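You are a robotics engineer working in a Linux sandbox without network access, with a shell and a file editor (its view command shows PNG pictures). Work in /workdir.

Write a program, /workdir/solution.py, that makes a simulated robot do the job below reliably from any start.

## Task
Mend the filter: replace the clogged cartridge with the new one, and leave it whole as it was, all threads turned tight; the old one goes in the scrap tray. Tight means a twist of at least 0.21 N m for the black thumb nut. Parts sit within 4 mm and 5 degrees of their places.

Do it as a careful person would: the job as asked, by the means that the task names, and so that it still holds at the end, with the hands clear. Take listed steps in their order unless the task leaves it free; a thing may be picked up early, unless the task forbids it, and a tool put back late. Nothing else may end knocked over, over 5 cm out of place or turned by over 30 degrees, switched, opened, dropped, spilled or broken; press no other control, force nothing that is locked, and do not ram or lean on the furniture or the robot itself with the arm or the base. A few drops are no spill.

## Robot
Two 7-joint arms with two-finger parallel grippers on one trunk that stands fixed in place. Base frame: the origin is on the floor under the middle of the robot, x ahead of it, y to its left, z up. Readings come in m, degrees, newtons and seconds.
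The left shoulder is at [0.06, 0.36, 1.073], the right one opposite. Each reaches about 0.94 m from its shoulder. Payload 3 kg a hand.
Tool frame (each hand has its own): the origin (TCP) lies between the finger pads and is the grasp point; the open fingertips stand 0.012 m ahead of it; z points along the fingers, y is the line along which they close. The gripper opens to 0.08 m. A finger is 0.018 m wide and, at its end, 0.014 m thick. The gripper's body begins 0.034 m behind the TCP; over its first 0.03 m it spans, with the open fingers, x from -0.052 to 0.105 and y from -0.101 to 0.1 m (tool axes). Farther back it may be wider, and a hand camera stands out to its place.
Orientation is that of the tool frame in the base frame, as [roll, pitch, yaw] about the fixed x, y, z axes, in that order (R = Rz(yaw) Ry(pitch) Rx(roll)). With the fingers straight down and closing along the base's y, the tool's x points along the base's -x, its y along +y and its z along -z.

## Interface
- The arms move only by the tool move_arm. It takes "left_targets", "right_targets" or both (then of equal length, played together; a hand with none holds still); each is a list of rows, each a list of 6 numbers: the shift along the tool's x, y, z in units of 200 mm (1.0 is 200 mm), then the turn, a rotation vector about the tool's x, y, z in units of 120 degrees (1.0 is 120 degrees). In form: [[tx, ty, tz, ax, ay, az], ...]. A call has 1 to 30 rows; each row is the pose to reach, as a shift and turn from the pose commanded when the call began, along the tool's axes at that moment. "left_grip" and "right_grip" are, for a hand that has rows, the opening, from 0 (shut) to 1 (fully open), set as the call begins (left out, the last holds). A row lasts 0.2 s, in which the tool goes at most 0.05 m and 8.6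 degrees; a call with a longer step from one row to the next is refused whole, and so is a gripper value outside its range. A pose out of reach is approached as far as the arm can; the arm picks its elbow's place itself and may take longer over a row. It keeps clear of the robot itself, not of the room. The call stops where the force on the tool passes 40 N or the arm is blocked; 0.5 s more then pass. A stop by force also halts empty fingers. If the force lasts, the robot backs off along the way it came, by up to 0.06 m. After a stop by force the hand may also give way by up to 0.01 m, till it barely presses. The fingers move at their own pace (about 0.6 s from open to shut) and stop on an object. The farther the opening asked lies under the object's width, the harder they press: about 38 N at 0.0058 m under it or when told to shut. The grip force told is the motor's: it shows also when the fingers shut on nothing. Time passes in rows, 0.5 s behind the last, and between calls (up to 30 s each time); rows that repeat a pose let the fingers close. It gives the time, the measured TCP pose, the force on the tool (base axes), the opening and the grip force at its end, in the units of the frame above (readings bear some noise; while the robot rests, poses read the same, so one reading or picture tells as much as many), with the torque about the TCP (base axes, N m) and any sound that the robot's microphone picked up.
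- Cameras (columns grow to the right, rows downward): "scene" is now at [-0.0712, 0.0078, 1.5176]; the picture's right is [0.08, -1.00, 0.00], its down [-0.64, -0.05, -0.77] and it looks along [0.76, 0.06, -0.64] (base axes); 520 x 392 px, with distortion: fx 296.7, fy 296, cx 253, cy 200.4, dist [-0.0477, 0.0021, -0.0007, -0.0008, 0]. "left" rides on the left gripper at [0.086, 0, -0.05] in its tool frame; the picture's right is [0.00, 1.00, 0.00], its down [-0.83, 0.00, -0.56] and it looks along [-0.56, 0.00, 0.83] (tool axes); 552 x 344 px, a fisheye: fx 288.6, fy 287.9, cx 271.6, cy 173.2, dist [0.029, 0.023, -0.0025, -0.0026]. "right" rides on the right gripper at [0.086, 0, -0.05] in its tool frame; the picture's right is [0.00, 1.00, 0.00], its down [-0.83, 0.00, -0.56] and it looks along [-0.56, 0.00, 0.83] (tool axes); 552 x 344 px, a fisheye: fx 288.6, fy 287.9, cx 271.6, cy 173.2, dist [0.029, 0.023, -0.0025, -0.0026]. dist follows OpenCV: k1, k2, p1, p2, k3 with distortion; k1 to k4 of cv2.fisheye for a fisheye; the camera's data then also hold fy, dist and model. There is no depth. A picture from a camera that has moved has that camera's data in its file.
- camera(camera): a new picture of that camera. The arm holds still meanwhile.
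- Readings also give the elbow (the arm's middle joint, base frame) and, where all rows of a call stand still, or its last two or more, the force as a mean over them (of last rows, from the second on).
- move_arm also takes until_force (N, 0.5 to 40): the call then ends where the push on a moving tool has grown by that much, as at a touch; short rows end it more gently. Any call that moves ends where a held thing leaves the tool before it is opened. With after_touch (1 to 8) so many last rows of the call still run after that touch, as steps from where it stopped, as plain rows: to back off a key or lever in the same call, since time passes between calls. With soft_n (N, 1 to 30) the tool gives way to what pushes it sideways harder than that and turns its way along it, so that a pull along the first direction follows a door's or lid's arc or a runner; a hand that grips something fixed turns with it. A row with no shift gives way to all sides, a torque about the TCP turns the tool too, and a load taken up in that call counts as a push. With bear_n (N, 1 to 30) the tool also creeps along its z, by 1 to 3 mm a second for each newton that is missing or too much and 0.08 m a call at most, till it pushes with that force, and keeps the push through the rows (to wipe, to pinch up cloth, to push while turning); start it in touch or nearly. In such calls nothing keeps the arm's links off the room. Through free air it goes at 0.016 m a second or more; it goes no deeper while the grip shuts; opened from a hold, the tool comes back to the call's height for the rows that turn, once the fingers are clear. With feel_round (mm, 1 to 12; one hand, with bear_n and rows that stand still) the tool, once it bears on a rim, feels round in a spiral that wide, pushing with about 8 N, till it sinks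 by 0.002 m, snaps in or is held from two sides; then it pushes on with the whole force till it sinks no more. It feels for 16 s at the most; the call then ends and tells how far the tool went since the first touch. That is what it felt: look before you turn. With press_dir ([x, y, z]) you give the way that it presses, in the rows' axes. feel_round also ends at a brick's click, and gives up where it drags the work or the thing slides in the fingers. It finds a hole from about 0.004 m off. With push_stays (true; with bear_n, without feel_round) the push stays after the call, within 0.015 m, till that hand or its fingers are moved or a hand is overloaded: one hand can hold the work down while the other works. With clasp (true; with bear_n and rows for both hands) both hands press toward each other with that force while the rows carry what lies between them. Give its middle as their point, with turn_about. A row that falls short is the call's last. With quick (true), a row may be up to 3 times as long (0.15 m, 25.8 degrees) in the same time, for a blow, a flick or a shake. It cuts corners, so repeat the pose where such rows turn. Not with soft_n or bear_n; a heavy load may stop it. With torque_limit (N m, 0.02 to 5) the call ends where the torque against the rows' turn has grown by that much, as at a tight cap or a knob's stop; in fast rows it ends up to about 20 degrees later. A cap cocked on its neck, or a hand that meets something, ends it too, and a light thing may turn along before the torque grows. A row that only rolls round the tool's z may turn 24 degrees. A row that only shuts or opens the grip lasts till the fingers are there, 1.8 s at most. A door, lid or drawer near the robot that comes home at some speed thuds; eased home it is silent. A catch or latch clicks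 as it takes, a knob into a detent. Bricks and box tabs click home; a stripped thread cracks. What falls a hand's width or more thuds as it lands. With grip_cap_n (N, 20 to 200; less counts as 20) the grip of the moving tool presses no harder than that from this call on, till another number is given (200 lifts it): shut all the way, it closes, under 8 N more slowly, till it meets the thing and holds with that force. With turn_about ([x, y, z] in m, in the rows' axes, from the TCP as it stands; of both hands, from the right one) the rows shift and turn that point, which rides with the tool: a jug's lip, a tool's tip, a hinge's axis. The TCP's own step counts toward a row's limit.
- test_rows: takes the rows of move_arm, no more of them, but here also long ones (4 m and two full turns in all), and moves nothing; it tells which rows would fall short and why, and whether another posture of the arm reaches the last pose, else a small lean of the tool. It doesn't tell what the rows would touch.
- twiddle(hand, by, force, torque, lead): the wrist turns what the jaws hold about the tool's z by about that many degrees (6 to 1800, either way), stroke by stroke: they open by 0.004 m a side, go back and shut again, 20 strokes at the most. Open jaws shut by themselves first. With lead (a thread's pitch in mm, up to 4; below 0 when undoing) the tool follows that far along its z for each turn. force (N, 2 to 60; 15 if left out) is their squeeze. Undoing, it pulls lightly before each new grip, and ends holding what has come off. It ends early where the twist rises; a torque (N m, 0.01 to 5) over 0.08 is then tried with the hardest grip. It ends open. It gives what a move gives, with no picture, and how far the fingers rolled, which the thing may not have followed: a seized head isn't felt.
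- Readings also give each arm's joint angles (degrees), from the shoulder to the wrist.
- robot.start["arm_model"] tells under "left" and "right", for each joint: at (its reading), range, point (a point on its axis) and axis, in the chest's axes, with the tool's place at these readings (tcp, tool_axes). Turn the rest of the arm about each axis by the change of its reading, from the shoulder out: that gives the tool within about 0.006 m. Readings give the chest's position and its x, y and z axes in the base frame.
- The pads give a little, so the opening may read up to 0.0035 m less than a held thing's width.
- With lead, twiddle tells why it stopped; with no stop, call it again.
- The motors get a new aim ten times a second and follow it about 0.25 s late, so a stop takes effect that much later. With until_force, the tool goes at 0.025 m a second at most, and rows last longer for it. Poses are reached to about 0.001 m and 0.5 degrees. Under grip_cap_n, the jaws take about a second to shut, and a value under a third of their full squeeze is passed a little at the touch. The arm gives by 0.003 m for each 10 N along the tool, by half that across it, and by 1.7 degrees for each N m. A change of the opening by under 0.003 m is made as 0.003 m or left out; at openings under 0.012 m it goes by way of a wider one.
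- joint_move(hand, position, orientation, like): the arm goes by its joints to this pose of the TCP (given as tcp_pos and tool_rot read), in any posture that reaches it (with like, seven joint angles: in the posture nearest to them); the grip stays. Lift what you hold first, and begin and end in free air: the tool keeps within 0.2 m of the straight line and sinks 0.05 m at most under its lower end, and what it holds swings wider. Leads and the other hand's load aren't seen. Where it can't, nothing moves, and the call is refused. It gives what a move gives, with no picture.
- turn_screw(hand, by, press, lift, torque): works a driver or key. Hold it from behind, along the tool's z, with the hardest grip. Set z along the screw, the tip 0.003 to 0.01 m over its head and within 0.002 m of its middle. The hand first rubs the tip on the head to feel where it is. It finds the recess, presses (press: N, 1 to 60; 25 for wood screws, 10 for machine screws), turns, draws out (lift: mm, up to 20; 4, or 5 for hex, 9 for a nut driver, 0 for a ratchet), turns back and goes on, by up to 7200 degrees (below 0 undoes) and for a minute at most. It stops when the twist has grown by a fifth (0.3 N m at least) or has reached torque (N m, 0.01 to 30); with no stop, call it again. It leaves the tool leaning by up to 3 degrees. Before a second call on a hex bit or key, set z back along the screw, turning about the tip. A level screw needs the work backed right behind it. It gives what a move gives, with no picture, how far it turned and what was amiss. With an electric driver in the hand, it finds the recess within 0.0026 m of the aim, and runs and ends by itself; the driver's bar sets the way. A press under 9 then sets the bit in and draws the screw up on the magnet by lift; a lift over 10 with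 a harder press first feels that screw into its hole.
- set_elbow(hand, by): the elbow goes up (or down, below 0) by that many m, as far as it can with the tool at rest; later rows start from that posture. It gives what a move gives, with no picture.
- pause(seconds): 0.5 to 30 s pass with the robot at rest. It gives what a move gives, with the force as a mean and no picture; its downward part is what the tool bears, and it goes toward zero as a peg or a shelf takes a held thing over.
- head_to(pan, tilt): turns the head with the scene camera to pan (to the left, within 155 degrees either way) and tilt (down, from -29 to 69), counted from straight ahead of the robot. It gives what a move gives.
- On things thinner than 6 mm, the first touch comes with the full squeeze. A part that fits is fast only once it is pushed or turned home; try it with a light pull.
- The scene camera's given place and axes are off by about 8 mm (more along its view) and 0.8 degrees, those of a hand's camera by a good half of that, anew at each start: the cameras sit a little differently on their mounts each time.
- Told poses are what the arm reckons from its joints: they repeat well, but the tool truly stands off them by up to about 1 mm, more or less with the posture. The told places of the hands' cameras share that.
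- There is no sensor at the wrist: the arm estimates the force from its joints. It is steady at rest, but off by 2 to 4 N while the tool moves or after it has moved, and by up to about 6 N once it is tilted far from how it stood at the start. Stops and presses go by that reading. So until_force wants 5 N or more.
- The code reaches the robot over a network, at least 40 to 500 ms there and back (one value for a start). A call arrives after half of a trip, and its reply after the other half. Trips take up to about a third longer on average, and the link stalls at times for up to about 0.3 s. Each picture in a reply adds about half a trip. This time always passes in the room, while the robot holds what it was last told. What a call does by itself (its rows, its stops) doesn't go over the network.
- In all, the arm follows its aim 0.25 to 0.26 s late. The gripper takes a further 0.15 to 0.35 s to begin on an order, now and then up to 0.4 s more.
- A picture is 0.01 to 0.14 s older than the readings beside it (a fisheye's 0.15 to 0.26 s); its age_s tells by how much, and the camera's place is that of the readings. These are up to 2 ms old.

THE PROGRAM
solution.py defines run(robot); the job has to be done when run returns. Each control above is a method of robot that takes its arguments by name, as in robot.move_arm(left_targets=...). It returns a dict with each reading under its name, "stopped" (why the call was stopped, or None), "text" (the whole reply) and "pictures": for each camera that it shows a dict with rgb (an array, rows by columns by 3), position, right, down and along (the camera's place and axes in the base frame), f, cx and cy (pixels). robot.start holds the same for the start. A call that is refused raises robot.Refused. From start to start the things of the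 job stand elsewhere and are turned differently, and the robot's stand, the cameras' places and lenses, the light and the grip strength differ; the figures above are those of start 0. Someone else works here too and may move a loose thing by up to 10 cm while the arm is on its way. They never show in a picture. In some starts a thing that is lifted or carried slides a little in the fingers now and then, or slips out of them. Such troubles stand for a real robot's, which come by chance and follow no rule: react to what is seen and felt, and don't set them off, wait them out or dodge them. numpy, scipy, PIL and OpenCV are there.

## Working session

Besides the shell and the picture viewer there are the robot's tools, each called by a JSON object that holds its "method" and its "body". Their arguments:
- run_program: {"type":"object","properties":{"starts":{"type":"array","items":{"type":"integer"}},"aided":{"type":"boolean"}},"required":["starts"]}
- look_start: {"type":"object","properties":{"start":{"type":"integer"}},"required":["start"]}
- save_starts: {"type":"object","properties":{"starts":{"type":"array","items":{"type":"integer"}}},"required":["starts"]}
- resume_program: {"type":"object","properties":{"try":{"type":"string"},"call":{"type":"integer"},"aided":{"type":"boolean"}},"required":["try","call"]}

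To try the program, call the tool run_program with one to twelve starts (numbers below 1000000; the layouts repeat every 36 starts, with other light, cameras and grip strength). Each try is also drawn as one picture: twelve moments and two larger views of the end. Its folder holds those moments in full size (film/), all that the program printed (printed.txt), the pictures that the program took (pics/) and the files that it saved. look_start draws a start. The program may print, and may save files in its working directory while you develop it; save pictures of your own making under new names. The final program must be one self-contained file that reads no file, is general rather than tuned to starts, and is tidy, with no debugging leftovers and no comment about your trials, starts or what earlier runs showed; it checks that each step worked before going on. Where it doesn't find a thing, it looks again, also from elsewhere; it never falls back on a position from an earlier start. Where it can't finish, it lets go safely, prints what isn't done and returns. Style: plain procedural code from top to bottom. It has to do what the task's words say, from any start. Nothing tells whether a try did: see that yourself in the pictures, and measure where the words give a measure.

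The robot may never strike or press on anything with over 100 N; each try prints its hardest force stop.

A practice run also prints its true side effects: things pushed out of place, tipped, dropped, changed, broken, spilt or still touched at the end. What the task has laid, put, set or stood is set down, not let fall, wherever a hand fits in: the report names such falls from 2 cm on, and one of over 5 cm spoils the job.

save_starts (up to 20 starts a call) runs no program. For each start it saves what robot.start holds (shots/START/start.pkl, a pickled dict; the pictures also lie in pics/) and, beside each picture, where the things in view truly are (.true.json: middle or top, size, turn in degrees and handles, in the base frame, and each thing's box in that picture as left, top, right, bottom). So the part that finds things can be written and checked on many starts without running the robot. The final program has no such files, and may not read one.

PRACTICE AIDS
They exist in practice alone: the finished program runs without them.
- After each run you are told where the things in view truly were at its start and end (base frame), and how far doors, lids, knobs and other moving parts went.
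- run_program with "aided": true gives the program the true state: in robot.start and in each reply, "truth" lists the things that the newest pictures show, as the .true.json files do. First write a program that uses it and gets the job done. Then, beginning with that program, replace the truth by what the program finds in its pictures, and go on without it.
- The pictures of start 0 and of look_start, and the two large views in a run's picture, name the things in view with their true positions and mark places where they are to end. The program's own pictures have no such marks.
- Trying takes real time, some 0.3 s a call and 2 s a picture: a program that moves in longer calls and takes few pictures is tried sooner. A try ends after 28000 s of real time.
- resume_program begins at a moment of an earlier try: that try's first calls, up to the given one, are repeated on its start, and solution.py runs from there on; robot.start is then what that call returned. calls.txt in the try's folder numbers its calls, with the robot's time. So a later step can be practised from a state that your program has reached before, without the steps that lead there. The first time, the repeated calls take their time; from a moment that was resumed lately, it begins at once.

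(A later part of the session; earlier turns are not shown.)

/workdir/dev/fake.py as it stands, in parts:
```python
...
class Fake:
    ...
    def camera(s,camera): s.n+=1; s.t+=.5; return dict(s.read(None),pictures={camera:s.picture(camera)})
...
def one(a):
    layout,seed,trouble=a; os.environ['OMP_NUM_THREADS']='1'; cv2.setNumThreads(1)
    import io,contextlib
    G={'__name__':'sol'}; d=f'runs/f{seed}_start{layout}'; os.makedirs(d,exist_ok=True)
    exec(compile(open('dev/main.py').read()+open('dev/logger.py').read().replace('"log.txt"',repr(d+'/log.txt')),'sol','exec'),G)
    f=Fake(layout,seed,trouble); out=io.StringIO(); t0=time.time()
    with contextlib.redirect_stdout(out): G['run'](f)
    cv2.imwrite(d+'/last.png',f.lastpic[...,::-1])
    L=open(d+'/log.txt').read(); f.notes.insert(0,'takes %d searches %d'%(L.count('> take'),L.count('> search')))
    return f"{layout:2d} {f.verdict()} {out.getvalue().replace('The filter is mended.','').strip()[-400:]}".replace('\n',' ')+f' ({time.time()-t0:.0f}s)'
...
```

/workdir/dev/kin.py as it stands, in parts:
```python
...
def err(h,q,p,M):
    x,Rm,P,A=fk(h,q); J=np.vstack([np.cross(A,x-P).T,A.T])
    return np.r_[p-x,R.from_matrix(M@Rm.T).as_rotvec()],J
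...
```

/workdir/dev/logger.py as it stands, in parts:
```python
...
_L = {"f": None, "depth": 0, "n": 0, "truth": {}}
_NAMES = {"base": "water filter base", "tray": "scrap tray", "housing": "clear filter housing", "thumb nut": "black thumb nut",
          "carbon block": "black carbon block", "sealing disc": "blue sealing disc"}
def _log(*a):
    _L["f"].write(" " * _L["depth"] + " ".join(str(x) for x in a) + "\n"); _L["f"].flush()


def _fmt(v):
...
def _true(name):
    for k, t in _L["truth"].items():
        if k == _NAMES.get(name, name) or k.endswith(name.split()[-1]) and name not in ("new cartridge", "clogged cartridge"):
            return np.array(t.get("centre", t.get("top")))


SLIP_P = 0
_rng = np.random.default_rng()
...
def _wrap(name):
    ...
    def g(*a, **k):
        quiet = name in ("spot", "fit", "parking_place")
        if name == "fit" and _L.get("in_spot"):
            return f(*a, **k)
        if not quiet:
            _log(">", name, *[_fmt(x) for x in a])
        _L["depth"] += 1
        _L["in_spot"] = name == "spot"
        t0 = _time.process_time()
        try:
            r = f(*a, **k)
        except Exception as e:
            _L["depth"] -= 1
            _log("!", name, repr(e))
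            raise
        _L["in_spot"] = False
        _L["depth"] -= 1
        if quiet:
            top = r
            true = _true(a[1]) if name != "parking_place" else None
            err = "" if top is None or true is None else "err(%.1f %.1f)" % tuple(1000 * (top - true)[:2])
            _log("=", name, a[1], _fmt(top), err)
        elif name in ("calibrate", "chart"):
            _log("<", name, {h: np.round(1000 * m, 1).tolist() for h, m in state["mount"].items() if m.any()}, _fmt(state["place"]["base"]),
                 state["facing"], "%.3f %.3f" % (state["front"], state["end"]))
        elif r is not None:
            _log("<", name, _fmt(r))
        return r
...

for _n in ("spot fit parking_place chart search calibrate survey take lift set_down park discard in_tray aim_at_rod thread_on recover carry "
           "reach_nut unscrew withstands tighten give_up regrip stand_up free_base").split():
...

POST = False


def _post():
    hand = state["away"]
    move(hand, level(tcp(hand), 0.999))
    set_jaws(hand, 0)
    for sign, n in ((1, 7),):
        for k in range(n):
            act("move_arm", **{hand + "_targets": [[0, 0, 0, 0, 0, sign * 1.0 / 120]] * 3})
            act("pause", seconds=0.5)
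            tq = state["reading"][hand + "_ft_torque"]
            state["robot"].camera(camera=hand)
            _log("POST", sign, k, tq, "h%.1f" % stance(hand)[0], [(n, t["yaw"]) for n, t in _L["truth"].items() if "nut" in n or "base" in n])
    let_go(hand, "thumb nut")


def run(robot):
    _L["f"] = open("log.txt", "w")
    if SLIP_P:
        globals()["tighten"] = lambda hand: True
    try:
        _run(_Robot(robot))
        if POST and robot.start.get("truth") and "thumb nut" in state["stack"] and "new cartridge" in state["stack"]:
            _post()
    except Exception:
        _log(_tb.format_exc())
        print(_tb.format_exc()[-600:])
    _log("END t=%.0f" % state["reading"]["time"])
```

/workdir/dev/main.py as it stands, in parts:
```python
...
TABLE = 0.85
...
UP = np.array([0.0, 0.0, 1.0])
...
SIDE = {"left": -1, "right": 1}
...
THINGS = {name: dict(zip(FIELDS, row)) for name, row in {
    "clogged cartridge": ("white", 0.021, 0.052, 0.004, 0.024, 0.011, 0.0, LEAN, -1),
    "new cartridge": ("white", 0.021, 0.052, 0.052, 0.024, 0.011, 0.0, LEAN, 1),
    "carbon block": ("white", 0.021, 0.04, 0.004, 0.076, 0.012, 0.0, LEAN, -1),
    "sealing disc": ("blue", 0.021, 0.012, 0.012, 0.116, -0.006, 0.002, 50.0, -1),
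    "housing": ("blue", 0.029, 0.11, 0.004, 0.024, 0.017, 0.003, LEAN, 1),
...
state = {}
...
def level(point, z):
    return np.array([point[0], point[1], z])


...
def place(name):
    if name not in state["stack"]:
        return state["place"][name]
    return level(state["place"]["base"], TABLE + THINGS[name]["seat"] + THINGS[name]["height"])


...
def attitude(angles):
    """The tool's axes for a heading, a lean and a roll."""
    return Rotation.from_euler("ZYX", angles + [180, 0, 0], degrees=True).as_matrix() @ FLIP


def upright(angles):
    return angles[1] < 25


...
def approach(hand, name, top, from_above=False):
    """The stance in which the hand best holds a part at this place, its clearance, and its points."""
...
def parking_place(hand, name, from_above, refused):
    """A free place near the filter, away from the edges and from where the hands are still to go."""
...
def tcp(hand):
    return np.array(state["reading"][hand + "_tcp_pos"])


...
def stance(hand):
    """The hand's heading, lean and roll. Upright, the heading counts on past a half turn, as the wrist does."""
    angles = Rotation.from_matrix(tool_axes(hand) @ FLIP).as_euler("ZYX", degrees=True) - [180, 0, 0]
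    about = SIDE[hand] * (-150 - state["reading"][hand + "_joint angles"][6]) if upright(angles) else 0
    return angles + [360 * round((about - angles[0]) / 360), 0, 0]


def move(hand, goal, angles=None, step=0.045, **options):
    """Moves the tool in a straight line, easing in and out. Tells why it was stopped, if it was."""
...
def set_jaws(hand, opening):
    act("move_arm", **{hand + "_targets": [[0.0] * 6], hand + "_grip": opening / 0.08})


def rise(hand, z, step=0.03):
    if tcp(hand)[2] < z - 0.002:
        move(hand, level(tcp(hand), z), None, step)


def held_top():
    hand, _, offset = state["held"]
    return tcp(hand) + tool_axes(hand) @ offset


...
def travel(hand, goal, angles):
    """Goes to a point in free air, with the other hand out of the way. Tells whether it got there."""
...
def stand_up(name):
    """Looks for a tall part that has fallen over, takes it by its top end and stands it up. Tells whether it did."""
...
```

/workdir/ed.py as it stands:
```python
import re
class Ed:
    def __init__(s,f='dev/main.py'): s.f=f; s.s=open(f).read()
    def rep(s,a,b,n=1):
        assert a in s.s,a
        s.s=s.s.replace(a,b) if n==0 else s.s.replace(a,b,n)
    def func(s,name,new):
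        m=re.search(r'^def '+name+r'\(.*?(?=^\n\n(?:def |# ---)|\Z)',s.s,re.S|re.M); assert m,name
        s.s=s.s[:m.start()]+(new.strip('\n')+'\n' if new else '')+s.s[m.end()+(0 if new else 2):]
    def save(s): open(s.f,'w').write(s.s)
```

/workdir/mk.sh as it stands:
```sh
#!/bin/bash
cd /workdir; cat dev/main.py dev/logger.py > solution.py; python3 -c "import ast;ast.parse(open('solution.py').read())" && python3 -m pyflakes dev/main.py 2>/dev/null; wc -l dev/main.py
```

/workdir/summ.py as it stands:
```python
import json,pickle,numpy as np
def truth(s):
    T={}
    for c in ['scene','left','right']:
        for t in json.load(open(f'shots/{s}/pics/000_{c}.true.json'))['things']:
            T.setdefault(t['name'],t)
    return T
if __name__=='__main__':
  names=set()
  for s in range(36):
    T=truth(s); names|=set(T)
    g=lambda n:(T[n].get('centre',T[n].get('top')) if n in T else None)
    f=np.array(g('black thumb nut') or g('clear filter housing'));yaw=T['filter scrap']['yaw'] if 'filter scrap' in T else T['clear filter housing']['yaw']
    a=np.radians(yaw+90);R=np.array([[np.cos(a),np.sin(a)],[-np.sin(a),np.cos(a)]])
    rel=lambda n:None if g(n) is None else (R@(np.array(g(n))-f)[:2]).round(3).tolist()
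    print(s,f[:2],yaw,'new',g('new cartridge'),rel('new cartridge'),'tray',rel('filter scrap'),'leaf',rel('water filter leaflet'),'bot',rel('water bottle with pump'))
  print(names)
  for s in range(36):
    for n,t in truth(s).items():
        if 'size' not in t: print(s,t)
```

```bash
cd /workdir && cat > t.py <<'EOF'
from ed import Ed
e=Ed('dev/logger.py')
e.rep('''POST = False
''','''POST = False
TOPPLE_P = 0
_lift = lift


def lift():
    """Development only: tips a tall part out of the fingers, to exercise stand_up."""
    _lift()
    hand, name, offset = state["held"]
    if THINGS[name]["height"] > 0.03 and _rng.random() < TOPPLE_P and name not in _L.setdefault("toppled", []) and not upright(stance(hand)):
        _L["toppled"].append(name)
        top = parking_place(hand, name, True, [])
        angles = approach(hand, name, top)[0]
        if not travel(hand, top - attitude(angles) @ offset + 0.03 * UP, angles):
            return
        turn = _rng.uniform(-10, 40) * -SIDE[hand]
        move(hand, tcp(hand) - (0.02 if name == "housing" else 0.012) * UP, angles + [turn, -30 if name == "housing" else -48, 0])
        held, state["held"] = state["held"], None
        set_jaws(hand, 0.08)
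        rise(hand, tcp(hand)[2] + 0.06)
        move(hand, tcp(hand), angles)
        state["robot"].camera(camera="scene")
        t = _L["truth"].get(_NAMES.get(name, name))
        _log("EMU", name, t and (np.round(1000 * (np.array(t["centre"]) - level(place("base"), TABLE))).astype(int).tolist(), "tilt", t.get("tilt"), "yaw", t.get("yaw")))
        state["held"] = held
        raise Slipped
''')
e.rep('if SLIP_P:\n        globals','if SLIP_P or TOPPLE_P:\n        globals')
e.rep('"spot fit parking_place chart search','"spot fit parking_place spot_lying grip check_grip chart search')
e.rep('''        elif r is not None:
''','''        elif name == "check_grip":
            t = _true(state["held"][1])
            _log("< grip", _fmt(held_top()), "" if t is None else "err(%.1f %.1f %.1f)" % tuple(1000 * (held_top() - t - THINGS[state["held"][1]]["height"] / 2 * UP)))
        elif r is not None:
''')
e.save()
EOF
python3 t.py && ./mk.sh && (for s in "1 0 0 7" "2 1 3 14" "3 1 22 29" "4 0 13 33"; do OMP_NUM_THREADS=1 python3 dev/fake.py $s > /tmp/f_${s// /_}.txt 2>&1 & done; wait; cat /tmp/f_*.txt | cut -c1-250; rm /tmp/f_*.txt); nproc
```

```text
1109 dev/main.py
 0 ok  t=918 n=251 base=6#145 | takes 9 searches 0  (271s)
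 7 ok  t=903 n=248  | takes 9 searches 0  (279s)
 3 ok  t=974 n=289 rod=2#115 | takes 12 searches 0; moved sealing disc to [-0.06  0.15] #99; slipped clogged cartridge fell 25 #115; slip clogged cartridge #115; moved sealing disc to [-0.022  0.114] #118; slipped new cartridge fell 22 #147; slip new
14 ok  t=933 n=259 part=4#146 | takes 10 searches 1; moved new cartridge to [-0.004 -0.319] #61; moved thumb nut to [-0.123 -0.118] #111  (280s)
22 ok  t=932 n=261  | takes 10 searches 1; moved housing to [ 0.031 -0.225] #133  (276s)
29 BAD t=662 n=259 part=-3#73 | takes 12 searches 8; moved new cartridge to [ 0.008 -0.21 ] #44; moved thumb nut to [-0.124 -0.096] #98 The filter is not mended: the new cartridge could not be brought to its place. On the rod: nothing. (286s)
13 ok  t=921 n=254  | takes 9 searches 0  (275s)
33 ok  t=907 n=249  | takes 9 searches 0  (270s)
2
```

```bash
cd /workdir && sed -i 's/^TOPPLE_P = 0$/TOPPLE_P = 0.45/' solution.py && grep -n "^TOPPLE_P\|^SLIP_P" solution.py; sed -n 120,220p dev/fake.py
```

```text
1142:SLIP_P = 0
1263:TOPPLE_P = 0.45
        n=s.held[1]; s.held=None; z=s.support(n,s.top[n]); fall=s.top[n][2]-P_[n][1]-z
        if fall>.006: s.notes.append(f'{why} {n} fell {fall*1000:.0f} #{s.n}')
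        if z==.999: s.notes.append(f'{n} left on the rod tip')
        s.top[n][2]=z+P_[n][1]
        if np.linalg.norm((s.top[n]-s.base)[:2])<.003:
            s.top[n][:2]=s.base[:2]
            if n not in s.stack: s.stack.append(n)
    def grip(s,h,g):
        x,M,_,_=kin.fk(h,s.q[h])
        if s.held and s.held[0]==h:
            if g*.08>s.gap[h]: s.drop('released'); s.gap[h]=g*.08
            return
        for n,t in sorted(s.top.items(),key=lambda k:-P_[k[0]][0]):
            if np.linalg.norm((t-x)[:2])<.012 and t[2]-P_[n][1]-.002<x[2]<t[2]+.01 and g*.08<2*P_[n][0]:
                s.gap[h]=2*P_[n][0]-.001; off=(t-x)@M; off[1]=0 if n not in s.stack else off[1]; s.held=(h,n,off); s.z0=t[2]
                s.slip=s.rng.uniform(.005,.03) if s.rng.random()<.1*s.trouble else None
                return
        s.gap[h]=g*.08
    def disturb(s,h):
        x=kin.fk(h,s.q[h])[0]
        for n in [k for k in s.top if k not in s.stack and k!='clogged cartridge']:
            if not s.held and .08<np.linalg.norm(s.top[n]-x)<.2 and s.events<2 and s.rng.random()<.008*s.trouble:
                for _ in range(30):
                    t=s.top[n]+s.rng.uniform(.04,.1)*dirn(s.rng.uniform(0,360)); r=s.rel(t); rr=P_[n][0]
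                    if r[0]>-.155+rr+.01 and r[0]<s.leaf[0]-rr-.02 and r[1]<.28 and np.hypot(r[0]-.12,r[1]+.47)>.165+rr and np.linalg.norm((t-s.base)[:2])>.085+rr and np.linalg.norm((t-s.tray)[:2])>.08+rr \
                       and all(np.linalg.norm((t-u)[:2])>rr+P_[k][0]+.02 for k,u in s.top.items() if k!=n):
                        s.top[n]=t; s.events+=1; s.notes.append(f'moved {n} to {r[:2].round(3)} #{s.n}'); break
    def move_arm(s,left_targets=None,right_targets=None,left_grip=None,right_grip=None,until_force=None,feel_round=None,**k):
        h='left' if left_targets else 'right'; rows=np.array(left_targets or right_targets,float); g=left_grip if h=='left' else right_grip; s.n+=1
        if len(rows)>30: raise Refused('too many rows')
        full=np.vstack([np.zeros(6),rows]); Rs=R.from_rotvec(full[:,3:]*120,degrees=True)
        if np.linalg.norm(np.diff(full[:,:3],axis=0),axis=1).max()>.25 or np.degrees((Rs[:-1].inv()*Rs[1:]).magnitude()).max()>8.6: raise Refused('step too long')
        if g is not None: s.grip(h,g)
        p0,M0=s.cmd[h]; stopped=None
        if feel_round and s.held and np.linalg.norm((s.top[s.held[1]]-s.base)[:2])<.006: rows[:,:3]=((s.base-s.top[s.held[1]])*[1,1,0])@M0/.2
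        for row in rows:
            p,M=p0+M0@row[:3]*.2,M0@R.from_rotvec(row[3:]*120,degrees=True).as_matrix(); s.t+=max(.2,np.linalg.norm(p-s.cmd[h][0])/.025 if until_force else 0)
            if s.held and s.held[0]==h:
                n=s.held[1]; t=p+M@s.held[2]; pen=s.support(n,t)-(t[2]-P_[n][1])
                if pen>.0005 and p[2]<s.cmd[h][0][2]-1e-5:
                    p=p+(pen-.0005)*Z; stopped='force'
                    if not until_force and pen>.004: s.notes.append(f'rammed {n} #{s.n}')
            mid=((p+s.cmd[h][0])/2,s.cmd[h][1]@R.from_rotvec(R.from_matrix(s.cmd[h][1].T@M).as_rotvec()/2).as_matrix())
            s.q[h]=kin.step(h,kin.step(h,s.q[h],*mid,it=1),p,M,it=3); s.cmd[h]=(p,M); x,Mx,_,_=kin.fk(h,s.q[h])
            if s.held and s.held[0]==h:
                n=s.held[1]; s.top[n]=x+Mx@s.held[2]
                if n in s.stack and s.top[n][2]-P_[n][1]>.999: s.stack.remove(n)
                if n in s.stack and np.linalg.norm((s.top[n]-s.base)[:2])>.004: s.notes.append(f'dragged the filter #{s.n}')
                if s.slip and s.top[n][2]>s.z0+s.slip: s.drop('slipped'); s.gap[h]=0.; stopped='the held thing left the tool'; s.notes.append(f'slip {n} #{s.n}')
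            s.check(h); s.disturb(h)
            if stopped: break
        e=kin.err(h,s.q[h],*s.cmd[h])[0]
        if np.linalg.norm(e[:3])>.002 or np.linalg.norm(e[3:])>.02: s.notes.append(f'short {h} {np.linalg.norm(e[:3])*1000:.0f} #{s.n}'); s.cmd[h]=kin.fk(h,s.q[h])[:2]
        s.t+=.7; return s.read(stopped)
    def pause(s,seconds): s.n+=1; s.t+=seconds; return s.read(None)
    def joint_move(s,hand,position,orientation,like):
        s.n+=1; M=R.from_euler('xyz',orientation,degrees=True).as_matrix(); q0=s.q[hand]; q1=kin.nearest(hand,like,np.array(position),M)
        if np.linalg.norm(kin.err(hand,q1,np.array(position),M)[0])>.003: raise Refused('no posture')
        for t in np.linspace(0,1,2+int(abs(q1-q0).max()/4)):
            s.q[hand]=q0+t*(q1-q0)
            if s.held and s.held[0]==hand: x,Mx,_,_=kin.fk(hand,s.q[hand]); s.top[s.held[1]]=x+Mx@s.held[2]
            s.check(hand)
        s.mark('reset',-abs(q1-q0).max()/1000 if abs(q1-q0).max()<70 or abs(q0[4])>40 and abs(q1[4])>40 else 0); s.cmd[hand]=kin.fk(hand,q1)[:2]; s.t+=3; return s.read(None)
    def twiddle(s,hand,by,force,torque,lead):
        s.n+=1; s.t+=abs(by)/13; n='thumb nut'; x,M,_,_=kin.fk(hand,s.q[hand]); stopped=None; dz=-np.clip(by,-720,720)/360*abs(lead)/1000
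        if np.linalg.norm((s.top[n]-x)[:2])>.003 or abs(s.top[n][2]-x[2])>.008 or M[2,2]>-.998: s.notes.append(f'twiddle off the nut #{s.n}')
        else:
            if by<0 and s.top[n][2]+dz>1.0095: stopped='it has come off its thread and is still held'; dz=1.013-s.top[n][2]
            if by>0 and s.top[n][2]+dz<1.002: stopped='the twist at the wrist rose to the torque asked for'; dz=1.002-s.top[n][2]
            s.top[n]=s.top[n]+dz*Z; s.tight=by>0 and bool(stopped)
        for k in np.linspace(0,1,9):
            s.q[hand]=kin.step(hand,s.q[hand],x+dz*Z,M@R.from_euler('z',45*np.sin(2*np.pi*k),degrees=True).as_matrix()); s.check(hand)
        s.cmd[hand]=(x+dz*Z,M); s.gap[hand]=.048
        if by<0 and stopped: s.grip(hand,0)
        return dict(s.read(stopped),**{'fingers rolled':-dz/abs(lead)*360000})
    def verdict(s):
        ok=s.stack==['new cartridge','carbon block','sealing disc','housing','thumb nut'] and s.tight and np.linalg.norm((s.top['clogged cartridge']-s.tray)[:2])<.03 and not s.held
        lim={'J6':.005,'reset':-.05,'arms':.04,'trunk':.03}
        low=' '.join(f'{k}={v*1000:.0f}#{n}' for k,(v,n) in sorted(s.low.items(),key=lambda k:k[1]) if v<lim.get(k,.02 if k.endswith('A') else .003 if k in('rod','tray') else .001 if k=='table' else .009))
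        return f"{'ok ' if ok else 'BAD'} t={s.t:.0f} n={s.n} {low} | {'; '.join(s.notes[:7])}"
def one(a):
    layout,seed,trouble=a; os.environ['OMP_NUM_THREADS']='1'; cv2.setNumThreads(1)
    import io,contextlib
    G={'__name__':'sol'}; d=f'runs/f{seed}_start{layout}'; os.makedirs(d,exist_ok=True)
    exec(compile(open('dev/main.py').read()+open('dev/logger.py').read().replace('"log.txt"',repr(d+'/log.txt')),'sol','exec'),G)
    f=Fake(layout,seed,trouble); out=io.StringIO(); t0=time.time()
    with contextlib.redirect_stdout(out): G['run'](f)
    cv2.imwrite(d+'/last.png',f.lastpic[...,::-1])
    L=open(d+'/log.txt').read(); f.notes.insert(0,'takes %d searches %d'%(L.count('> take'),L.count('> search')))
    return f"{layout:2d} {f.verdict()} {out.getvalue().replace('The filter is mended.','').strip()[-400:]}".replace('\n',' ')+f' ({time.time()-t0:.0f}s)'
if __name__=='__main__':
    from multiprocessing import Pool
    seed,trouble=int(sys.argv[1]),float(sys.argv[2]); L=[int(a) for a in sys.argv[3:]] or range(36)
    with Pool(2) as p:
        for r in p.imap(one,[(l,seed,trouble) for l in L]): print(r,flush=True)
```

{"method": "run_program", "body": {"starts": [1,3,5,8,10,17,19,21,25,30], "aided": true}}

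```text
start 1: the program ran to its end; ended at 476 s after 171 calls; force stops 0; side effects: none; picture: runs/021_start1/film.png
truly, at the start (base frame, m): new cartridge middle [0.774, -0.188, 0.876], turned -53.0 degrees; black carbon block middle [0.716, -0.05, 0.946], turned -90.0 degrees; blue sealing disc middle [0.716, -0.05, 0.972], turned -90.0 degrees; clear filter housing middle [0.716, -0.05, 0.929], turned -90.0 degrees; black thumb nut middle [0.716, -0.05, 0.993], turned -90.0 degrees; clogged cartridge middle [0.716, -0.05, 0.9], turned -90.0 degrees; filter scrap top [0.751, 0.165, 0.854], turned -90.0 degrees; scrap tray middle [0.751, 0.165, 0.863], turned -90.0 degrees; water filter base middle [0.716, -0.05, 0.925], turned -90.0 degrees; water bottle with pump middle [0.798, -0.52, 1.09], turned -90.0 degrees
truly, at the end (base frame, m): new cartridge middle [0.774, -0.188, 0.876], turned -53.0 degrees; black carbon block middle [0.716, -0.05, 0.946], turned -90.0 degrees; blue sealing disc middle [0.716, -0.05, 0.972], turned -90.0 degrees; clear filter housing middle [0.706, -0.339, 0.879], turned -141.0 degrees; black thumb nut middle [0.641, -0.155, 0.859], turned -141.0 degrees; clogged cartridge middle [0.716, -0.05, 0.9], turned -90.0 degrees; filter scrap top [0.751, 0.165, 0.854], turned -90.0 degrees; water bottle with pump middle [0.798, -0.52, 1.09], turned -90.0 degrees; water bottle pump middle [0.836, -0.52, 1.365], slid to -0.0 (shut 0.0, open 0.022); scrap tray middle [0.751, 0.165, 0.863], turned -90.0 degrees
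truly, parts that move: top beach drawer slides from 0 (shut) to 290 (open) mm: 0 at the start, 0 to 0 on the way, 0 at the end; top table linen drawer slides from 0 (shut) to 290 (open) mm: 0 at the start, 0 to 0 on the way, 0 at the end; second beach drawer slides from 0 (shut) to 290 (open) mm: 0 at the start, 0 to 0 on the way, 0 at the end; water bottle pump slides from 0 (shut) to 22 (open) mm: -0 at the start, -0 to -0 on the way, -0 at the end
The housing slipped out of the fingers.
The filter is not mended: the housing is not to be found where a hand can take it. On the rod: clogged cartridge, carbon block, sealing disc.

start 3: the program ran to its end; ended at 576 s after 183 calls; force stops 0; side effects: none; picture: runs/021_start3/film.png
truly, at the start (base frame, m): new cartridge middle [0.74, -0.146, 0.876], turned -131.0 degrees; black carbon block middle [0.716, 0.0, 0.946], turned -90.0 degrees; blue sealing disc middle [0.716, 0.0, 0.972], turned -90.0 degrees; clear filter housing middle [0.716, 0.0, 0.929], turned -90.0 degrees; black thumb nut middle [0.716, 0.0, 0.993], turned -90.0 degrees; clogged cartridge middle [0.716, 0.0, 0.9], turned -90.0 degrees; filter scrap top [0.751, 0.215, 0.854], turned -90.0 degrees; scrap tray middle [0.751, 0.215, 0.863], turned -90.0 degrees; water filter base middle [0.716, 0.0, 0.925], turned -90.0 degrees
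truly, at the end (base frame, m): new cartridge middle [0.74, -0.146, 0.876], turned -131.0 degrees; black carbon block middle [0.611, 0.028, 0.87], turned -80.0 degrees; blue sealing disc middle [0.64, 0.104, 0.856], turned -98.0 degrees; clear filter housing middle [0.777, -0.241, 0.905], turned -109.0 degrees; black thumb nut middle [0.627, -0.06, 0.859], turned -161.0 degrees; clogged cartridge middle [0.624, 0.146, 0.87], turned -82.0 degrees; filter scrap top [0.751, 0.215, 0.854], turned -90.0 degrees; water bottle with pump middle [0.798, -0.47, 1.09], turned -90.0 degrees; water bottle pump middle [0.836, -0.47, 1.365], slid to -0.0 (shut 0.0, open 0.022); scrap tray middle [0.751, 0.215, 0.863], turned -90.0 degrees
truly, parts that move: water bottle pump slides from 0 (shut) to 22 (open) mm: -0 at the start, -0 to -0 on the way, -0 at the end; top beach drawer slides from 0 (shut) to 290 (open) mm: 0 at the start, 0 to 0 on the way, 0 at the end; second beach drawer slides from 0 (shut) to 290 (open) mm: 0 at the start, 0 to 0 on the way, 0 at the end; top table linen drawer slides from 0 (shut) to 290 (open) mm: 0 at the start, 0 to 0 on the way, 0 at the end
The clogged cartridge slipped out of the fingers.
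The filter is not mended: the clogged cartridge is not to be found where a hand can take it. On the rod: nothing.

start 5: the program ran to its end; ended at 596 s after 245 calls; force stops 0; side effects: none; picture: runs/021_start5/film.png
truly, at the start (base frame, m): new cartridge middle [0.72, -0.171, 0.876], turned -47.0 degrees; black carbon block middle [0.716, 0.05, 0.946], turned -90.0 degrees; blue sealing disc middle [0.716, 0.05, 0.972], turned -90.0 degrees; clear filter housing middle [0.716, 0.05, 0.929], turned -90.0 degrees; black thumb nut middle [0.716, 0.05, 0.993], turned -90.0 degrees; clogged cartridge middle [0.716, 0.05, 0.9], turned -90.0 degrees; filter scrap top [0.751, 0.265, 0.854], turned -90.0 degrees; scrap tray middle [0.751, 0.265, 0.863], turned -90.0 degrees
truly, at the end (base frame, m): new cartridge middle [0.71, -0.162, 0.876], turned -55.0 degrees; black carbon block middle [0.716, 0.05, 0.946], turned -90.0 degrees; blue sealing disc middle [0.716, 0.05, 0.972], turned -90.0 degrees; clear filter housing middle [0.812, -0.158, 0.879], turned 68.0 degrees; black thumb nut middle [0.656, -0.041, 0.859], turned 57.0 degrees; clogged cartridge middle [0.716, 0.05, 0.9], turned -90.0 degrees; filter scrap top [0.751, 0.265, 0.854], turned -90.0 degrees; water bottle with pump middle [0.798, -0.42, 1.09], turned -90.0 degrees; scrap tray middle [0.751, 0.265, 0.863], turned -90.0 degrees; water bottle pump middle [0.836, -0.42, 1.365], slid to -0.0 (shut 0.0, open 0.022)
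truly, parts that move: top beach drawer slides from 0 (shut) to 290 (open) mm: 0 at the start, 0 to 0 on the way, 0 at the end; second beach drawer slides from 0 (shut) to 290 (open) mm: 0 at the start, 0 to 0 on the way, 0 at the end; top table linen drawer slides from 0 (shut) to 290 (open) mm: 0 at the start, 0 to 0 on the way, 0 at the end; water bottle pump slides from 0 (shut) to 22 (open) mm: -0 at the start, -0 to -0 on the way, -0 at the end
The housing slipped out of the fingers.
The filter is not mended: the housing is not to be found where a hand can take it. On the rod: clogged cartridge, carbon block, sealing disc.

start 8: the program ran to its end; ended at 1168 s after 489 calls; force stops 0; side effects: none; picture: runs/021_start8/film.png
truly, at the start (base frame, m): new cartridge middle [0.66, -0.197, 0.876], turned 24.0 degrees; black carbon block middle [0.716, -0.05, 0.946], turned -90.0 degrees; blue sealing disc middle [0.716, -0.05, 0.972], turned -90.0 degrees; clear filter housing middle [0.716, -0.05, 0.929], turned -90.0 degrees; black thumb nut middle [0.716, -0.05, 0.993], turned -90.0 degrees; clogged cartridge middle [0.716, -0.05, 0.9], turned -90.0 degrees; filter scrap top [0.751, 0.165, 0.854], turned -90.0 degrees; scrap tray middle [0.751, 0.165, 0.863], turned -90.0 degrees
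truly, at the end (base frame, m): new cartridge middle [0.717, -0.05, 0.9], turned -34.0 degrees; black carbon block middle [0.717, -0.051, 0.946], turned 50.0 degrees; blue sealing disc middle [0.716, -0.05, 0.972], turned -69.0 degrees; clear filter housing middle [0.716, -0.051, 0.929], turned -90.0 degrees; black thumb nut middle [0.716, -0.05, 1.001], turned -128.0 degrees; clogged cartridge middle [0.748, 0.164, 0.88], turned 134.0 degrees; filter scrap top [0.751, 0.165, 0.854], turned -90.0 degrees; water bottle with pump middle [0.798, -0.52, 1.09], turned -90.0 degrees; water bottle pump middle [0.836, -0.52, 1.365], slid to -0.0 (shut 0.0, open 0.022); scrap tray middle [0.751, 0.165, 0.863], turned -90.0 degrees
truly, parts that move: top beach drawer slides from 0 (shut) to 290 (open) mm: 0 at the start, 0 to 0 on the way, 0 at the end; second beach drawer slides from 0 (shut) to 290 (open) mm: 0 at the start, 0 to 0 on the way, 0 at the end; top table linen drawer slides from 0 (shut) to 290 (open) mm: 0 at the start, 0 to 0 on the way, 0 at the end; water bottle pump slides from 0 (shut) to 22 (open) mm: -0 at the start, -0 to -0 on the way, -0 at the end
The clogged cartridge slipped out of the fingers.
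The new cartridge slipped out of the fingers.
The new cartridge slipped out of the fingers.
The carbon block slipped out of the fingers.
The filter is mended.

start 10: the program ran to its end; ended at 568 s after 191 calls; force stops 0; side effects: none; picture: runs/021_start10/film.png
truly, at the start (base frame, m): new cartridge middle [0.76, -0.213, 0.876], turned -60.0 degrees; black carbon block middle [0.716, -0.05, 0.946], turned -90.0 degrees; clear filter housing middle [0.716, -0.05, 0.929], turned -90.0 degrees; black thumb nut middle [0.716, -0.05, 0.993], turned -90.0 degrees; clogged cartridge middle [0.716, -0.05, 0.9], turned -90.0 degrees; filter scrap top [0.751, 0.165, 0.854], turned -90.0 degrees; scrap tray middle [0.751, 0.165, 0.863], turned -90.0 degrees
truly, at the end (base frame, m): new cartridge middle [0.76, -0.213, 0.876], turned -60.0 degrees; black carbon block middle [0.611, -0.003, 0.87], turned -74.0 degrees; blue sealing disc middle [0.641, 0.055, 0.856], turned -98.0 degrees; clear filter housing middle [0.792, -0.306, 0.905], turned -117.0 degrees; black thumb nut middle [0.64, -0.155, 0.859], turned -160.0 degrees; clogged cartridge middle [0.626, 0.098, 0.87], turned -84.0 degrees; filter scrap top [0.751, 0.165, 0.854], turned -90.0 degrees; water bottle with pump middle [0.798, -0.52, 1.09], turned -90.0 degrees; water bottle pump middle [0.836, -0.52, 1.365], slid to -0.0 (shut 0.0, open 0.022); scrap tray middle [0.751, 0.165, 0.863], turned -90.0 degrees
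truly, parts that move: top beach drawer slides from 0 (shut) to 290 (open) mm: 0 at the start, 0 to 0 on the way, 0 at the end; top table linen drawer slides from 0 (shut) to 290 (open) mm: 0 at the start, 0 to 0 on the way, 0 at the end; second beach drawer slides from 0 (shut) to 290 (open) mm: 0 at the start, 0 to 0 on the way, 0 at the end; water bottle pump slides from 0 (shut) to 22 (open) mm: -0 at the start, -0 to -0 on the way, -0 at the end
The clogged cartridge slipped out of the fingers.
The filter is not mended: the clogged cartridge is not to be found where a hand can take it. On the rod: nothing.

start 17: the program ran to its end; ended at 504 s after 179 calls; force stops 0; side effects: none; picture: runs/021_start17/film.png
truly, at the start (base frame, m): new cartridge middle [0.654, -0.213, 0.876], turned 47.0 degrees; black carbon block middle [0.716, -0.05, 0.946], turned -90.0 degrees; blue sealing disc middle [0.716, -0.05, 0.972], turned -90.0 degrees; clear filter housing middle [0.716, -0.05, 0.929], turned -90.0 degrees; black thumb nut middle [0.716, -0.05, 0.993], turned -90.0 degrees; clogged cartridge middle [0.716, -0.05, 0.9], turned -90.0 degrees; filter scrap top [0.751, 0.165, 0.854], turned -90.0 degrees; scrap tray middle [0.751, 0.165, 0.863], turned -90.0 degrees; water bottle with pump middle [0.798, -0.52, 1.09], turned -90.0 degrees
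truly, at the end (base frame, m): new cartridge middle [0.654, -0.213, 0.876], turned 47.0 degrees; black carbon block middle [0.627, 0.007, 0.87], turned -59.0 degrees; blue sealing disc middle [0.656, 0.071, 0.856], turned -83.0 degrees; clear filter housing middle [0.731, -0.201, 0.905], turned -90.0 degrees; black thumb nut middle [0.627, -0.124, 0.859], turned -106.0 degrees; clogged cartridge middle [0.716, -0.05, 0.9], turned -90.0 degrees; filter scrap top [0.751, 0.165, 0.854], turned -90.0 degrees; water bottle with pump middle [0.798, -0.52, 1.09], turned -90.0 degrees; water bottle pump middle [0.836, -0.52, 1.365], slid to -0.0 (shut 0.0, open 0.022); scrap tray middle [0.751, 0.165, 0.863], turned -90.0 degrees
truly, parts that move: top beach drawer slides from 0 (shut) to 290 (open) mm: 0 at the start, 0 to 0 on the way, 0 at the end; second beach drawer slides from 0 (shut) to 290 (open) mm: 0 at the start, 0 to 0 on the way, 0 at the end; top table linen drawer slides from 0 (shut) to 290 (open) mm: 0 at the start, 0 to 0 on the way, 0 at the end; water bottle pump slides from 0 (shut) to 22 (open) mm: -0 at the start, -0 to -0 on the way, -0 at the end
The carbon block slipped out of the fingers.
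The filter is not mended: the carbon block is not to be found where a hand can take it. On the rod: clogged cartridge.

start 19: the program ran to its end; ended at 431 s after 132 calls; force stops 0; side effects: none; picture: runs/021_start19/film.png
truly, at the start (base frame, m): new cartridge middle [0.747, -0.201, 0.876], turned -135.0 degrees; black carbon block middle [0.716, 0.0, 0.946], turned -90.0 degrees; blue sealing disc middle [0.716, 0.0, 0.972], turned -90.0 degrees; clear filter housing middle [0.716, 0.0, 0.929], turned -90.0 degrees; black thumb nut middle [0.716, 0.0, 0.993], turned -90.0 degrees; clogged cartridge middle [0.716, 0.0, 0.9], turned -90.0 degrees; filter scrap top [0.751, 0.215, 0.854], turned -90.0 degrees; scrap tray middle [0.751, 0.215, 0.863], turned -90.0 degrees; water bottle with pump middle [0.798, -0.47, 1.09], turned -90.0 degrees
truly, at the end (base frame, m): new cartridge middle [0.747, -0.201, 0.876], turned -135.0 degrees; black carbon block middle [0.716, 0.0, 0.946], turned -90.0 degrees; blue sealing disc middle [0.716, 0.0, 0.972], turned -90.0 degrees; clear filter housing middle [0.643, -0.359, 0.879], turned -161.0 degrees; black thumb nut middle [0.642, -0.09, 0.859], turned 20.0 degrees; clogged cartridge middle [0.716, 0.0, 0.9], turned -90.0 degrees; filter scrap top [0.751, 0.215, 0.854], turned -90.0 degrees; water bottle with pump middle [0.798, -0.47, 1.09], turned -90.0 degrees; water bottle pump middle [0.836, -0.47, 1.365], slid to -0.0 (shut 0.0, open 0.022); scrap tray middle [0.751, 0.215, 0.863], turned -90.0 degrees
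truly, parts that move: top beach drawer slides from 0 (shut) to 290 (open) mm: 0 at the start, 0 to 0 on the way, 0 at the end; second beach drawer slides from 0 (shut) to 290 (open) mm: 0 at the start, 0 to 0 on the way, 0 at the end; top table linen drawer slides from 0 (shut) to 290 (open) mm: 0 at the start, 0 to 0 on the way, 0 at the end; water bottle pump slides from 0 (shut) to 22 (open) mm: -0 at the start, -0 to -0 on the way, -0 at the end
The housing slipped out of the fingers.
The filter is not mended: the housing is not to be found where a hand can take it. On the rod: clogged cartridge, carbon block, sealing disc.

start 21: the program ran to its end; ended at 430 s after 136 calls; force stops 0; side effects: none; picture: runs/021_start21/film.png
truly, at the start (base frame, m): new cartridge middle [0.679, -0.188, 0.876], turned -44.0 degrees; black carbon block middle [0.716, -0.05, 0.946], turned -90.0 degrees; blue sealing disc middle [0.716, -0.05, 0.972], turned -90.0 degrees; clear filter housing middle [0.716, -0.05, 0.929], turned -90.0 degrees; black thumb nut middle [0.716, -0.05, 0.993], turned -90.0 degrees; clogged cartridge middle [0.716, -0.05, 0.9], turned -90.0 degrees; filter scrap top [0.751, 0.165, 0.854], turned -90.0 degrees; scrap tray middle [0.751, 0.165, 0.863], turned -90.0 degrees; water filter base middle [0.716, -0.05, 0.925], turned -90.0 degrees
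truly, at the end (base frame, m): new cartridge middle [0.67, -0.184, 0.876], turned -35.0 degrees; black carbon block middle [0.716, -0.05, 0.946], turned -90.0 degrees; blue sealing disc middle [0.716, -0.05, 0.972], turned -90.0 degrees; clear filter housing middle [0.679, -0.407, 0.878], turned -111.0 degrees; black thumb nut middle [0.611, -0.095, 0.859], turned 174.0 degrees; clogged cartridge middle [0.716, -0.05, 0.9], turned -90.0 degrees; filter scrap top [0.751, 0.165, 0.854], turned -90.0 degrees; water bottle with pump middle [0.798, -0.52, 1.09], turned -90.0 degrees; water bottle pump middle [0.836, -0.52, 1.365], slid to -0.0 (shut 0.0, open 0.022); scrap tray middle [0.751, 0.165, 0.863], turned -90.0 degrees
truly, parts that move: top beach drawer slides from 0 (shut) to 290 (open) mm: 0 at the start, 0 to 0 on the way, 0 at the end; second beach drawer slides from 0 (shut) to 290 (open) mm: 0 at the start, 0 to 0 on the way, 0 at the end; top table linen drawer slides from 0 (shut) to 290 (open) mm: 0 at the start, 0 to 0 on the way, 0 at the end; water bottle pump slides from 0 (shut) to 22 (open) mm: -0 at the start, -0 to -0 on the way, -0 at the end
The housing slipped out of the fingers.
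The filter is not mended: the housing is not to be found where a hand can take it. On the rod: clogged cartridge, carbon block, sealing disc.

start 25: the program ran to its end; ended at 514 s after 169 calls; force stops 0; side effects: none; picture: runs/021_start25/film.png
truly, at the start (base frame, m): new cartridge middle [0.767, -0.049, 0.876], turned 160.0 degrees; black carbon block middle [0.716, 0.1, 0.946], turned -90.0 degrees; blue sealing disc middle [0.716, 0.1, 0.972], turned -90.0 degrees; clear filter housing middle [0.716, 0.1, 0.929], turned -90.0 degrees; black thumb nut middle [0.716, 0.1, 0.993], turned -90.0 degrees; clogged cartridge middle [0.716, 0.1, 0.9], turned -90.0 degrees; filter scrap top [0.751, 0.315, 0.854], turned -90.0 degrees; water bottle with pump middle [0.798, -0.37, 1.09], turned -90.0 degrees; water bottle pump middle [0.836, -0.37, 1.365], slid to -0.0 (shut 0.0, open 0.022); water filter base middle [0.716, 0.1, 0.925], turned -90.0 degrees; water filter leaflet middle [0.922, 0.057, 0.983], turned -91.0 degrees
truly, at the end (base frame, m): new cartridge middle [0.767, -0.049, 0.876], turned 160.0 degrees; black carbon block middle [0.622, 0.133, 0.87], turned -73.0 degrees; blue sealing disc middle [0.656, 0.22, 0.856], turned -95.0 degrees; clear filter housing middle [0.716, -0.197, 0.905], turned -111.0 degrees; black thumb nut middle [0.657, -0.004, 0.859], turned 4.0 degrees; clogged cartridge middle [0.716, 0.1, 0.9], turned -90.0 degrees; filter scrap top [0.751, 0.315, 0.854], turned -90.0 degrees; water bottle with pump middle [0.798, -0.37, 1.09], turned -90.0 degrees; scrap tray middle [0.751, 0.315, 0.863], turned -90.0 degrees; water bottle pump middle [0.836, -0.37, 1.365], slid to -0.0 (shut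 0.0, open 0.022)
truly, parts that move: water bottle pump slides from 0 (shut) to 22 (open) mm: -0 at the start, -0 to -0 on the way, -0 at the end; top beach drawer slides from 0 (shut) to 290 (open) mm: 0 at the start, 0 to 0 on the way, 0 at the end; top table linen drawer slides from 0 (shut) to 290 (open) mm: 0 at the start, 0 to 0 on the way, 0 at the end; second beach drawer slides from 0 (shut) to 290 (open) mm: 0 at the start, 0 to 0 on the way, 0 at the end; second table linen drawer slides from 0 (shut) to 290 (open) mm: 0 at the start, 0 to 0 on the way, 0 at the end
The carbon block slipped out of the fingers.
The filter is not mended: the carbon block is not to be found where a hand can take it. On the rod: clogged cartridge.

start 30: the program ran to its end; ended at 806 s after 324 calls; force stops 0; side effects: none; picture: runs/021_start30/film.png
truly, at the start (base frame, m): new cartridge middle [0.754, -0.178, 0.876], turned -159.0 degrees; black carbon block middle [0.716, -0.05, 0.946], turned -90.0 degrees; blue sealing disc middle [0.716, -0.05, 0.972], turned -90.0 degrees; clear filter housing middle [0.716, -0.05, 0.929], turned -90.0 degrees; black thumb nut middle [0.716, -0.05, 0.993], turned -90.0 degrees; clogged cartridge middle [0.716, -0.05, 0.9], turned -90.0 degrees; filter scrap top [0.751, 0.165, 0.854], turned -90.0 degrees; scrap tray middle [0.751, 0.165, 0.863], turned -90.0 degrees
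truly, at the end (base frame, m): new cartridge middle [0.716, -0.05, 0.9], turned -167.0 degrees; black carbon block middle [0.716, -0.049, 0.946], turned 91.0 degrees; blue sealing disc middle [0.716, -0.05, 0.972], turned -83.0 degrees; clear filter housing middle [0.717, -0.05, 0.929], turned -90.0 degrees; black thumb nut middle [0.716, -0.05, 1.001], turned -170.0 degrees; clogged cartridge middle [0.75, 0.166, 0.88], turned -92.0 degrees; filter scrap top [0.751, 0.165, 0.854], turned -90.0 degrees; water bottle with pump middle [0.798, -0.52, 1.09], turned -90.0 degrees; water bottle pump middle [0.836, -0.52, 1.365], slid to -0.0 (shut 0.0, open 0.022); scrap tray middle [0.751, 0.165, 0.863], turned -90.0 degrees
truly, parts that move: top beach drawer slides from 0 (shut) to 290 (open) mm: 0 at the start, 0 to 0 on the way, 0 at the end; top table linen drawer slides from 0 (shut) to 290 (open) mm: 0 at the start, 0 to 0 on the way, 0 at the end; second beach drawer slides from 0 (shut) to 290 (open) mm: 0 at the start, 0 to 0 on the way, 0 at the end; water bottle pump slides from 0 (shut) to 22 (open) mm: -0 at the start, -0 to -0 on the way, -0 at the end
The carbon block slipped out of the fingers.
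The filter is mended.
```

```bash
cd /workdir; for r in runs/021_*; do echo == $r; grep -h "EMU\|spot_lying\|> grip\|< grip [TF]\|stand_up\|REFUSED" $r/log.txt | awk '/EMU/{f=1} f' | sed 's/^ *//; s/(view[^)]*)//' | grep -v "^> spot_ly\|^> stand_up" | head -9 | cut -c1-130; done; grep -h "< grip \[" runs/021_*/log.txt | sed 's/.*err//' | tr '\n' ' '
```

```text
== runs/021_start1
EMU housing ([-10, -289, 29], 'tilt', 90, 'yaw', -141.0)
< spot_lying (3.768,[0.7037 -0.3407 0.8790],312)
< stand_up False
< spot_lying (3.500,[0.7045 -0.3408 0.8790],312)
< stand_up False
== runs/021_start10
EMU clogged cartridge ([-90, 147, 20], 'tilt', 90, 'yaw', -84.0)
< spot_lying (0.577,[0.7259 0.2582 0.8710],342)
< stand_up False
== runs/021_start17
EMU carbon block ([-90, 57, 20], 'tilt', 90, 'yaw', -59.0)
< spot_lying (1.210,[0.6277 0.0078 0.8710],216)
< stand_up False
== runs/021_start19
EMU housing ([-74, -359, 29], 'tilt', 90, 'yaw', -161.0)
< spot_lying (3.475,[0.6407 -0.3595 0.8790],294)
< stand_up False
== runs/021_start21
EMU housing ([-37, -357, 28], 'tilt', 90, 'yaw', -111.0)
< spot_lying (1.248,[0.6552 -0.3997 0.8790],348)
< stand_up False
== runs/021_start25
EMU carbon block ([-95, 33, 20], 'tilt', 90, 'yaw', -73.0)
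< spot_lying (0.592,[0.8323 0.2481 0.8710],156)
< stand_up False
== runs/021_start3
EMU clogged cartridge ([-93, 147, 20], 'tilt', 90, 'yaw', -82.0)
< spot_lying (0.565,[0.7287 0.3020 0.8710],168)
< stand_up False
== runs/021_start30
EMU carbon block ([-97, 57, 20], 'tilt', 90, 'yaw', -60.0)
< spot_lying (2.139,[0.6189 0.0060 0.8710],30)
> grip right carbon block [0.6016 -0.0040 0.8710] [0.6120 0.0020 0.8710] [-150.0000 -26.0000 0.0000]
< grip True
< stand_up True
> grip left carbon block [0.6117 -0.0076 0.8900] [0.6117 -0.0076 0.8780] [-0.6231 57.0000 0.0000]
< grip True
> grip left clogged cartridge [0.7157 -0.0510 0.9260] [0.7157 -0.0510 0.9150] [12.9107 57.0000 0.0000]
< grip True
== runs/021_start5
EMU housing ([96, -207, 29], 'tilt', 90, 'yaw', 68.0)
< spot_lying (0.911,[0.8110 -0.2246 0.8790],54)
< stand_up False
< spot_lying (0.907,[0.8102 -0.2167 0.8790],48)
< stand_up False
== runs/021_start8
EMU clogged cartridge ([-101, 187, 20], 'tilt', 90, 'yaw', -78.0)
< spot_lying (1.755,[0.6177 0.1368 0.8710],192)
> grip left clogged cartridge [0.5923 0.1314 0.8710] [0.6030 0.1337 0.8710] [192.0000 -26.0000 0.0000]
< grip True
< stand_up True
> grip left clogged cartridge [0.6077 0.1148 0.9020] [0.6077 0.1148 0.8910] [-2.9567 57.0000 0.0000]
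< grip True
> grip right new cartridge [0.6602 -0.1971 0.9020] [0.6602 -0.1971 0.8910] [-11.8502 57.0000 0.0000]
< grip True
(-82.7 133.1 160.0) (-0.9 -1.0 0.5) (-0.7 -0.7 0.2) (-0.9 -0.5 -0.5) (-0.5 -0.4 -0.2) (0.5 0.4 -0.1) (1.8 -0.0 -0.0) (1.7 -1.0 0.1) (-0.4 0.5 -0.2) (-0.0 -0.5 0.6) 
```

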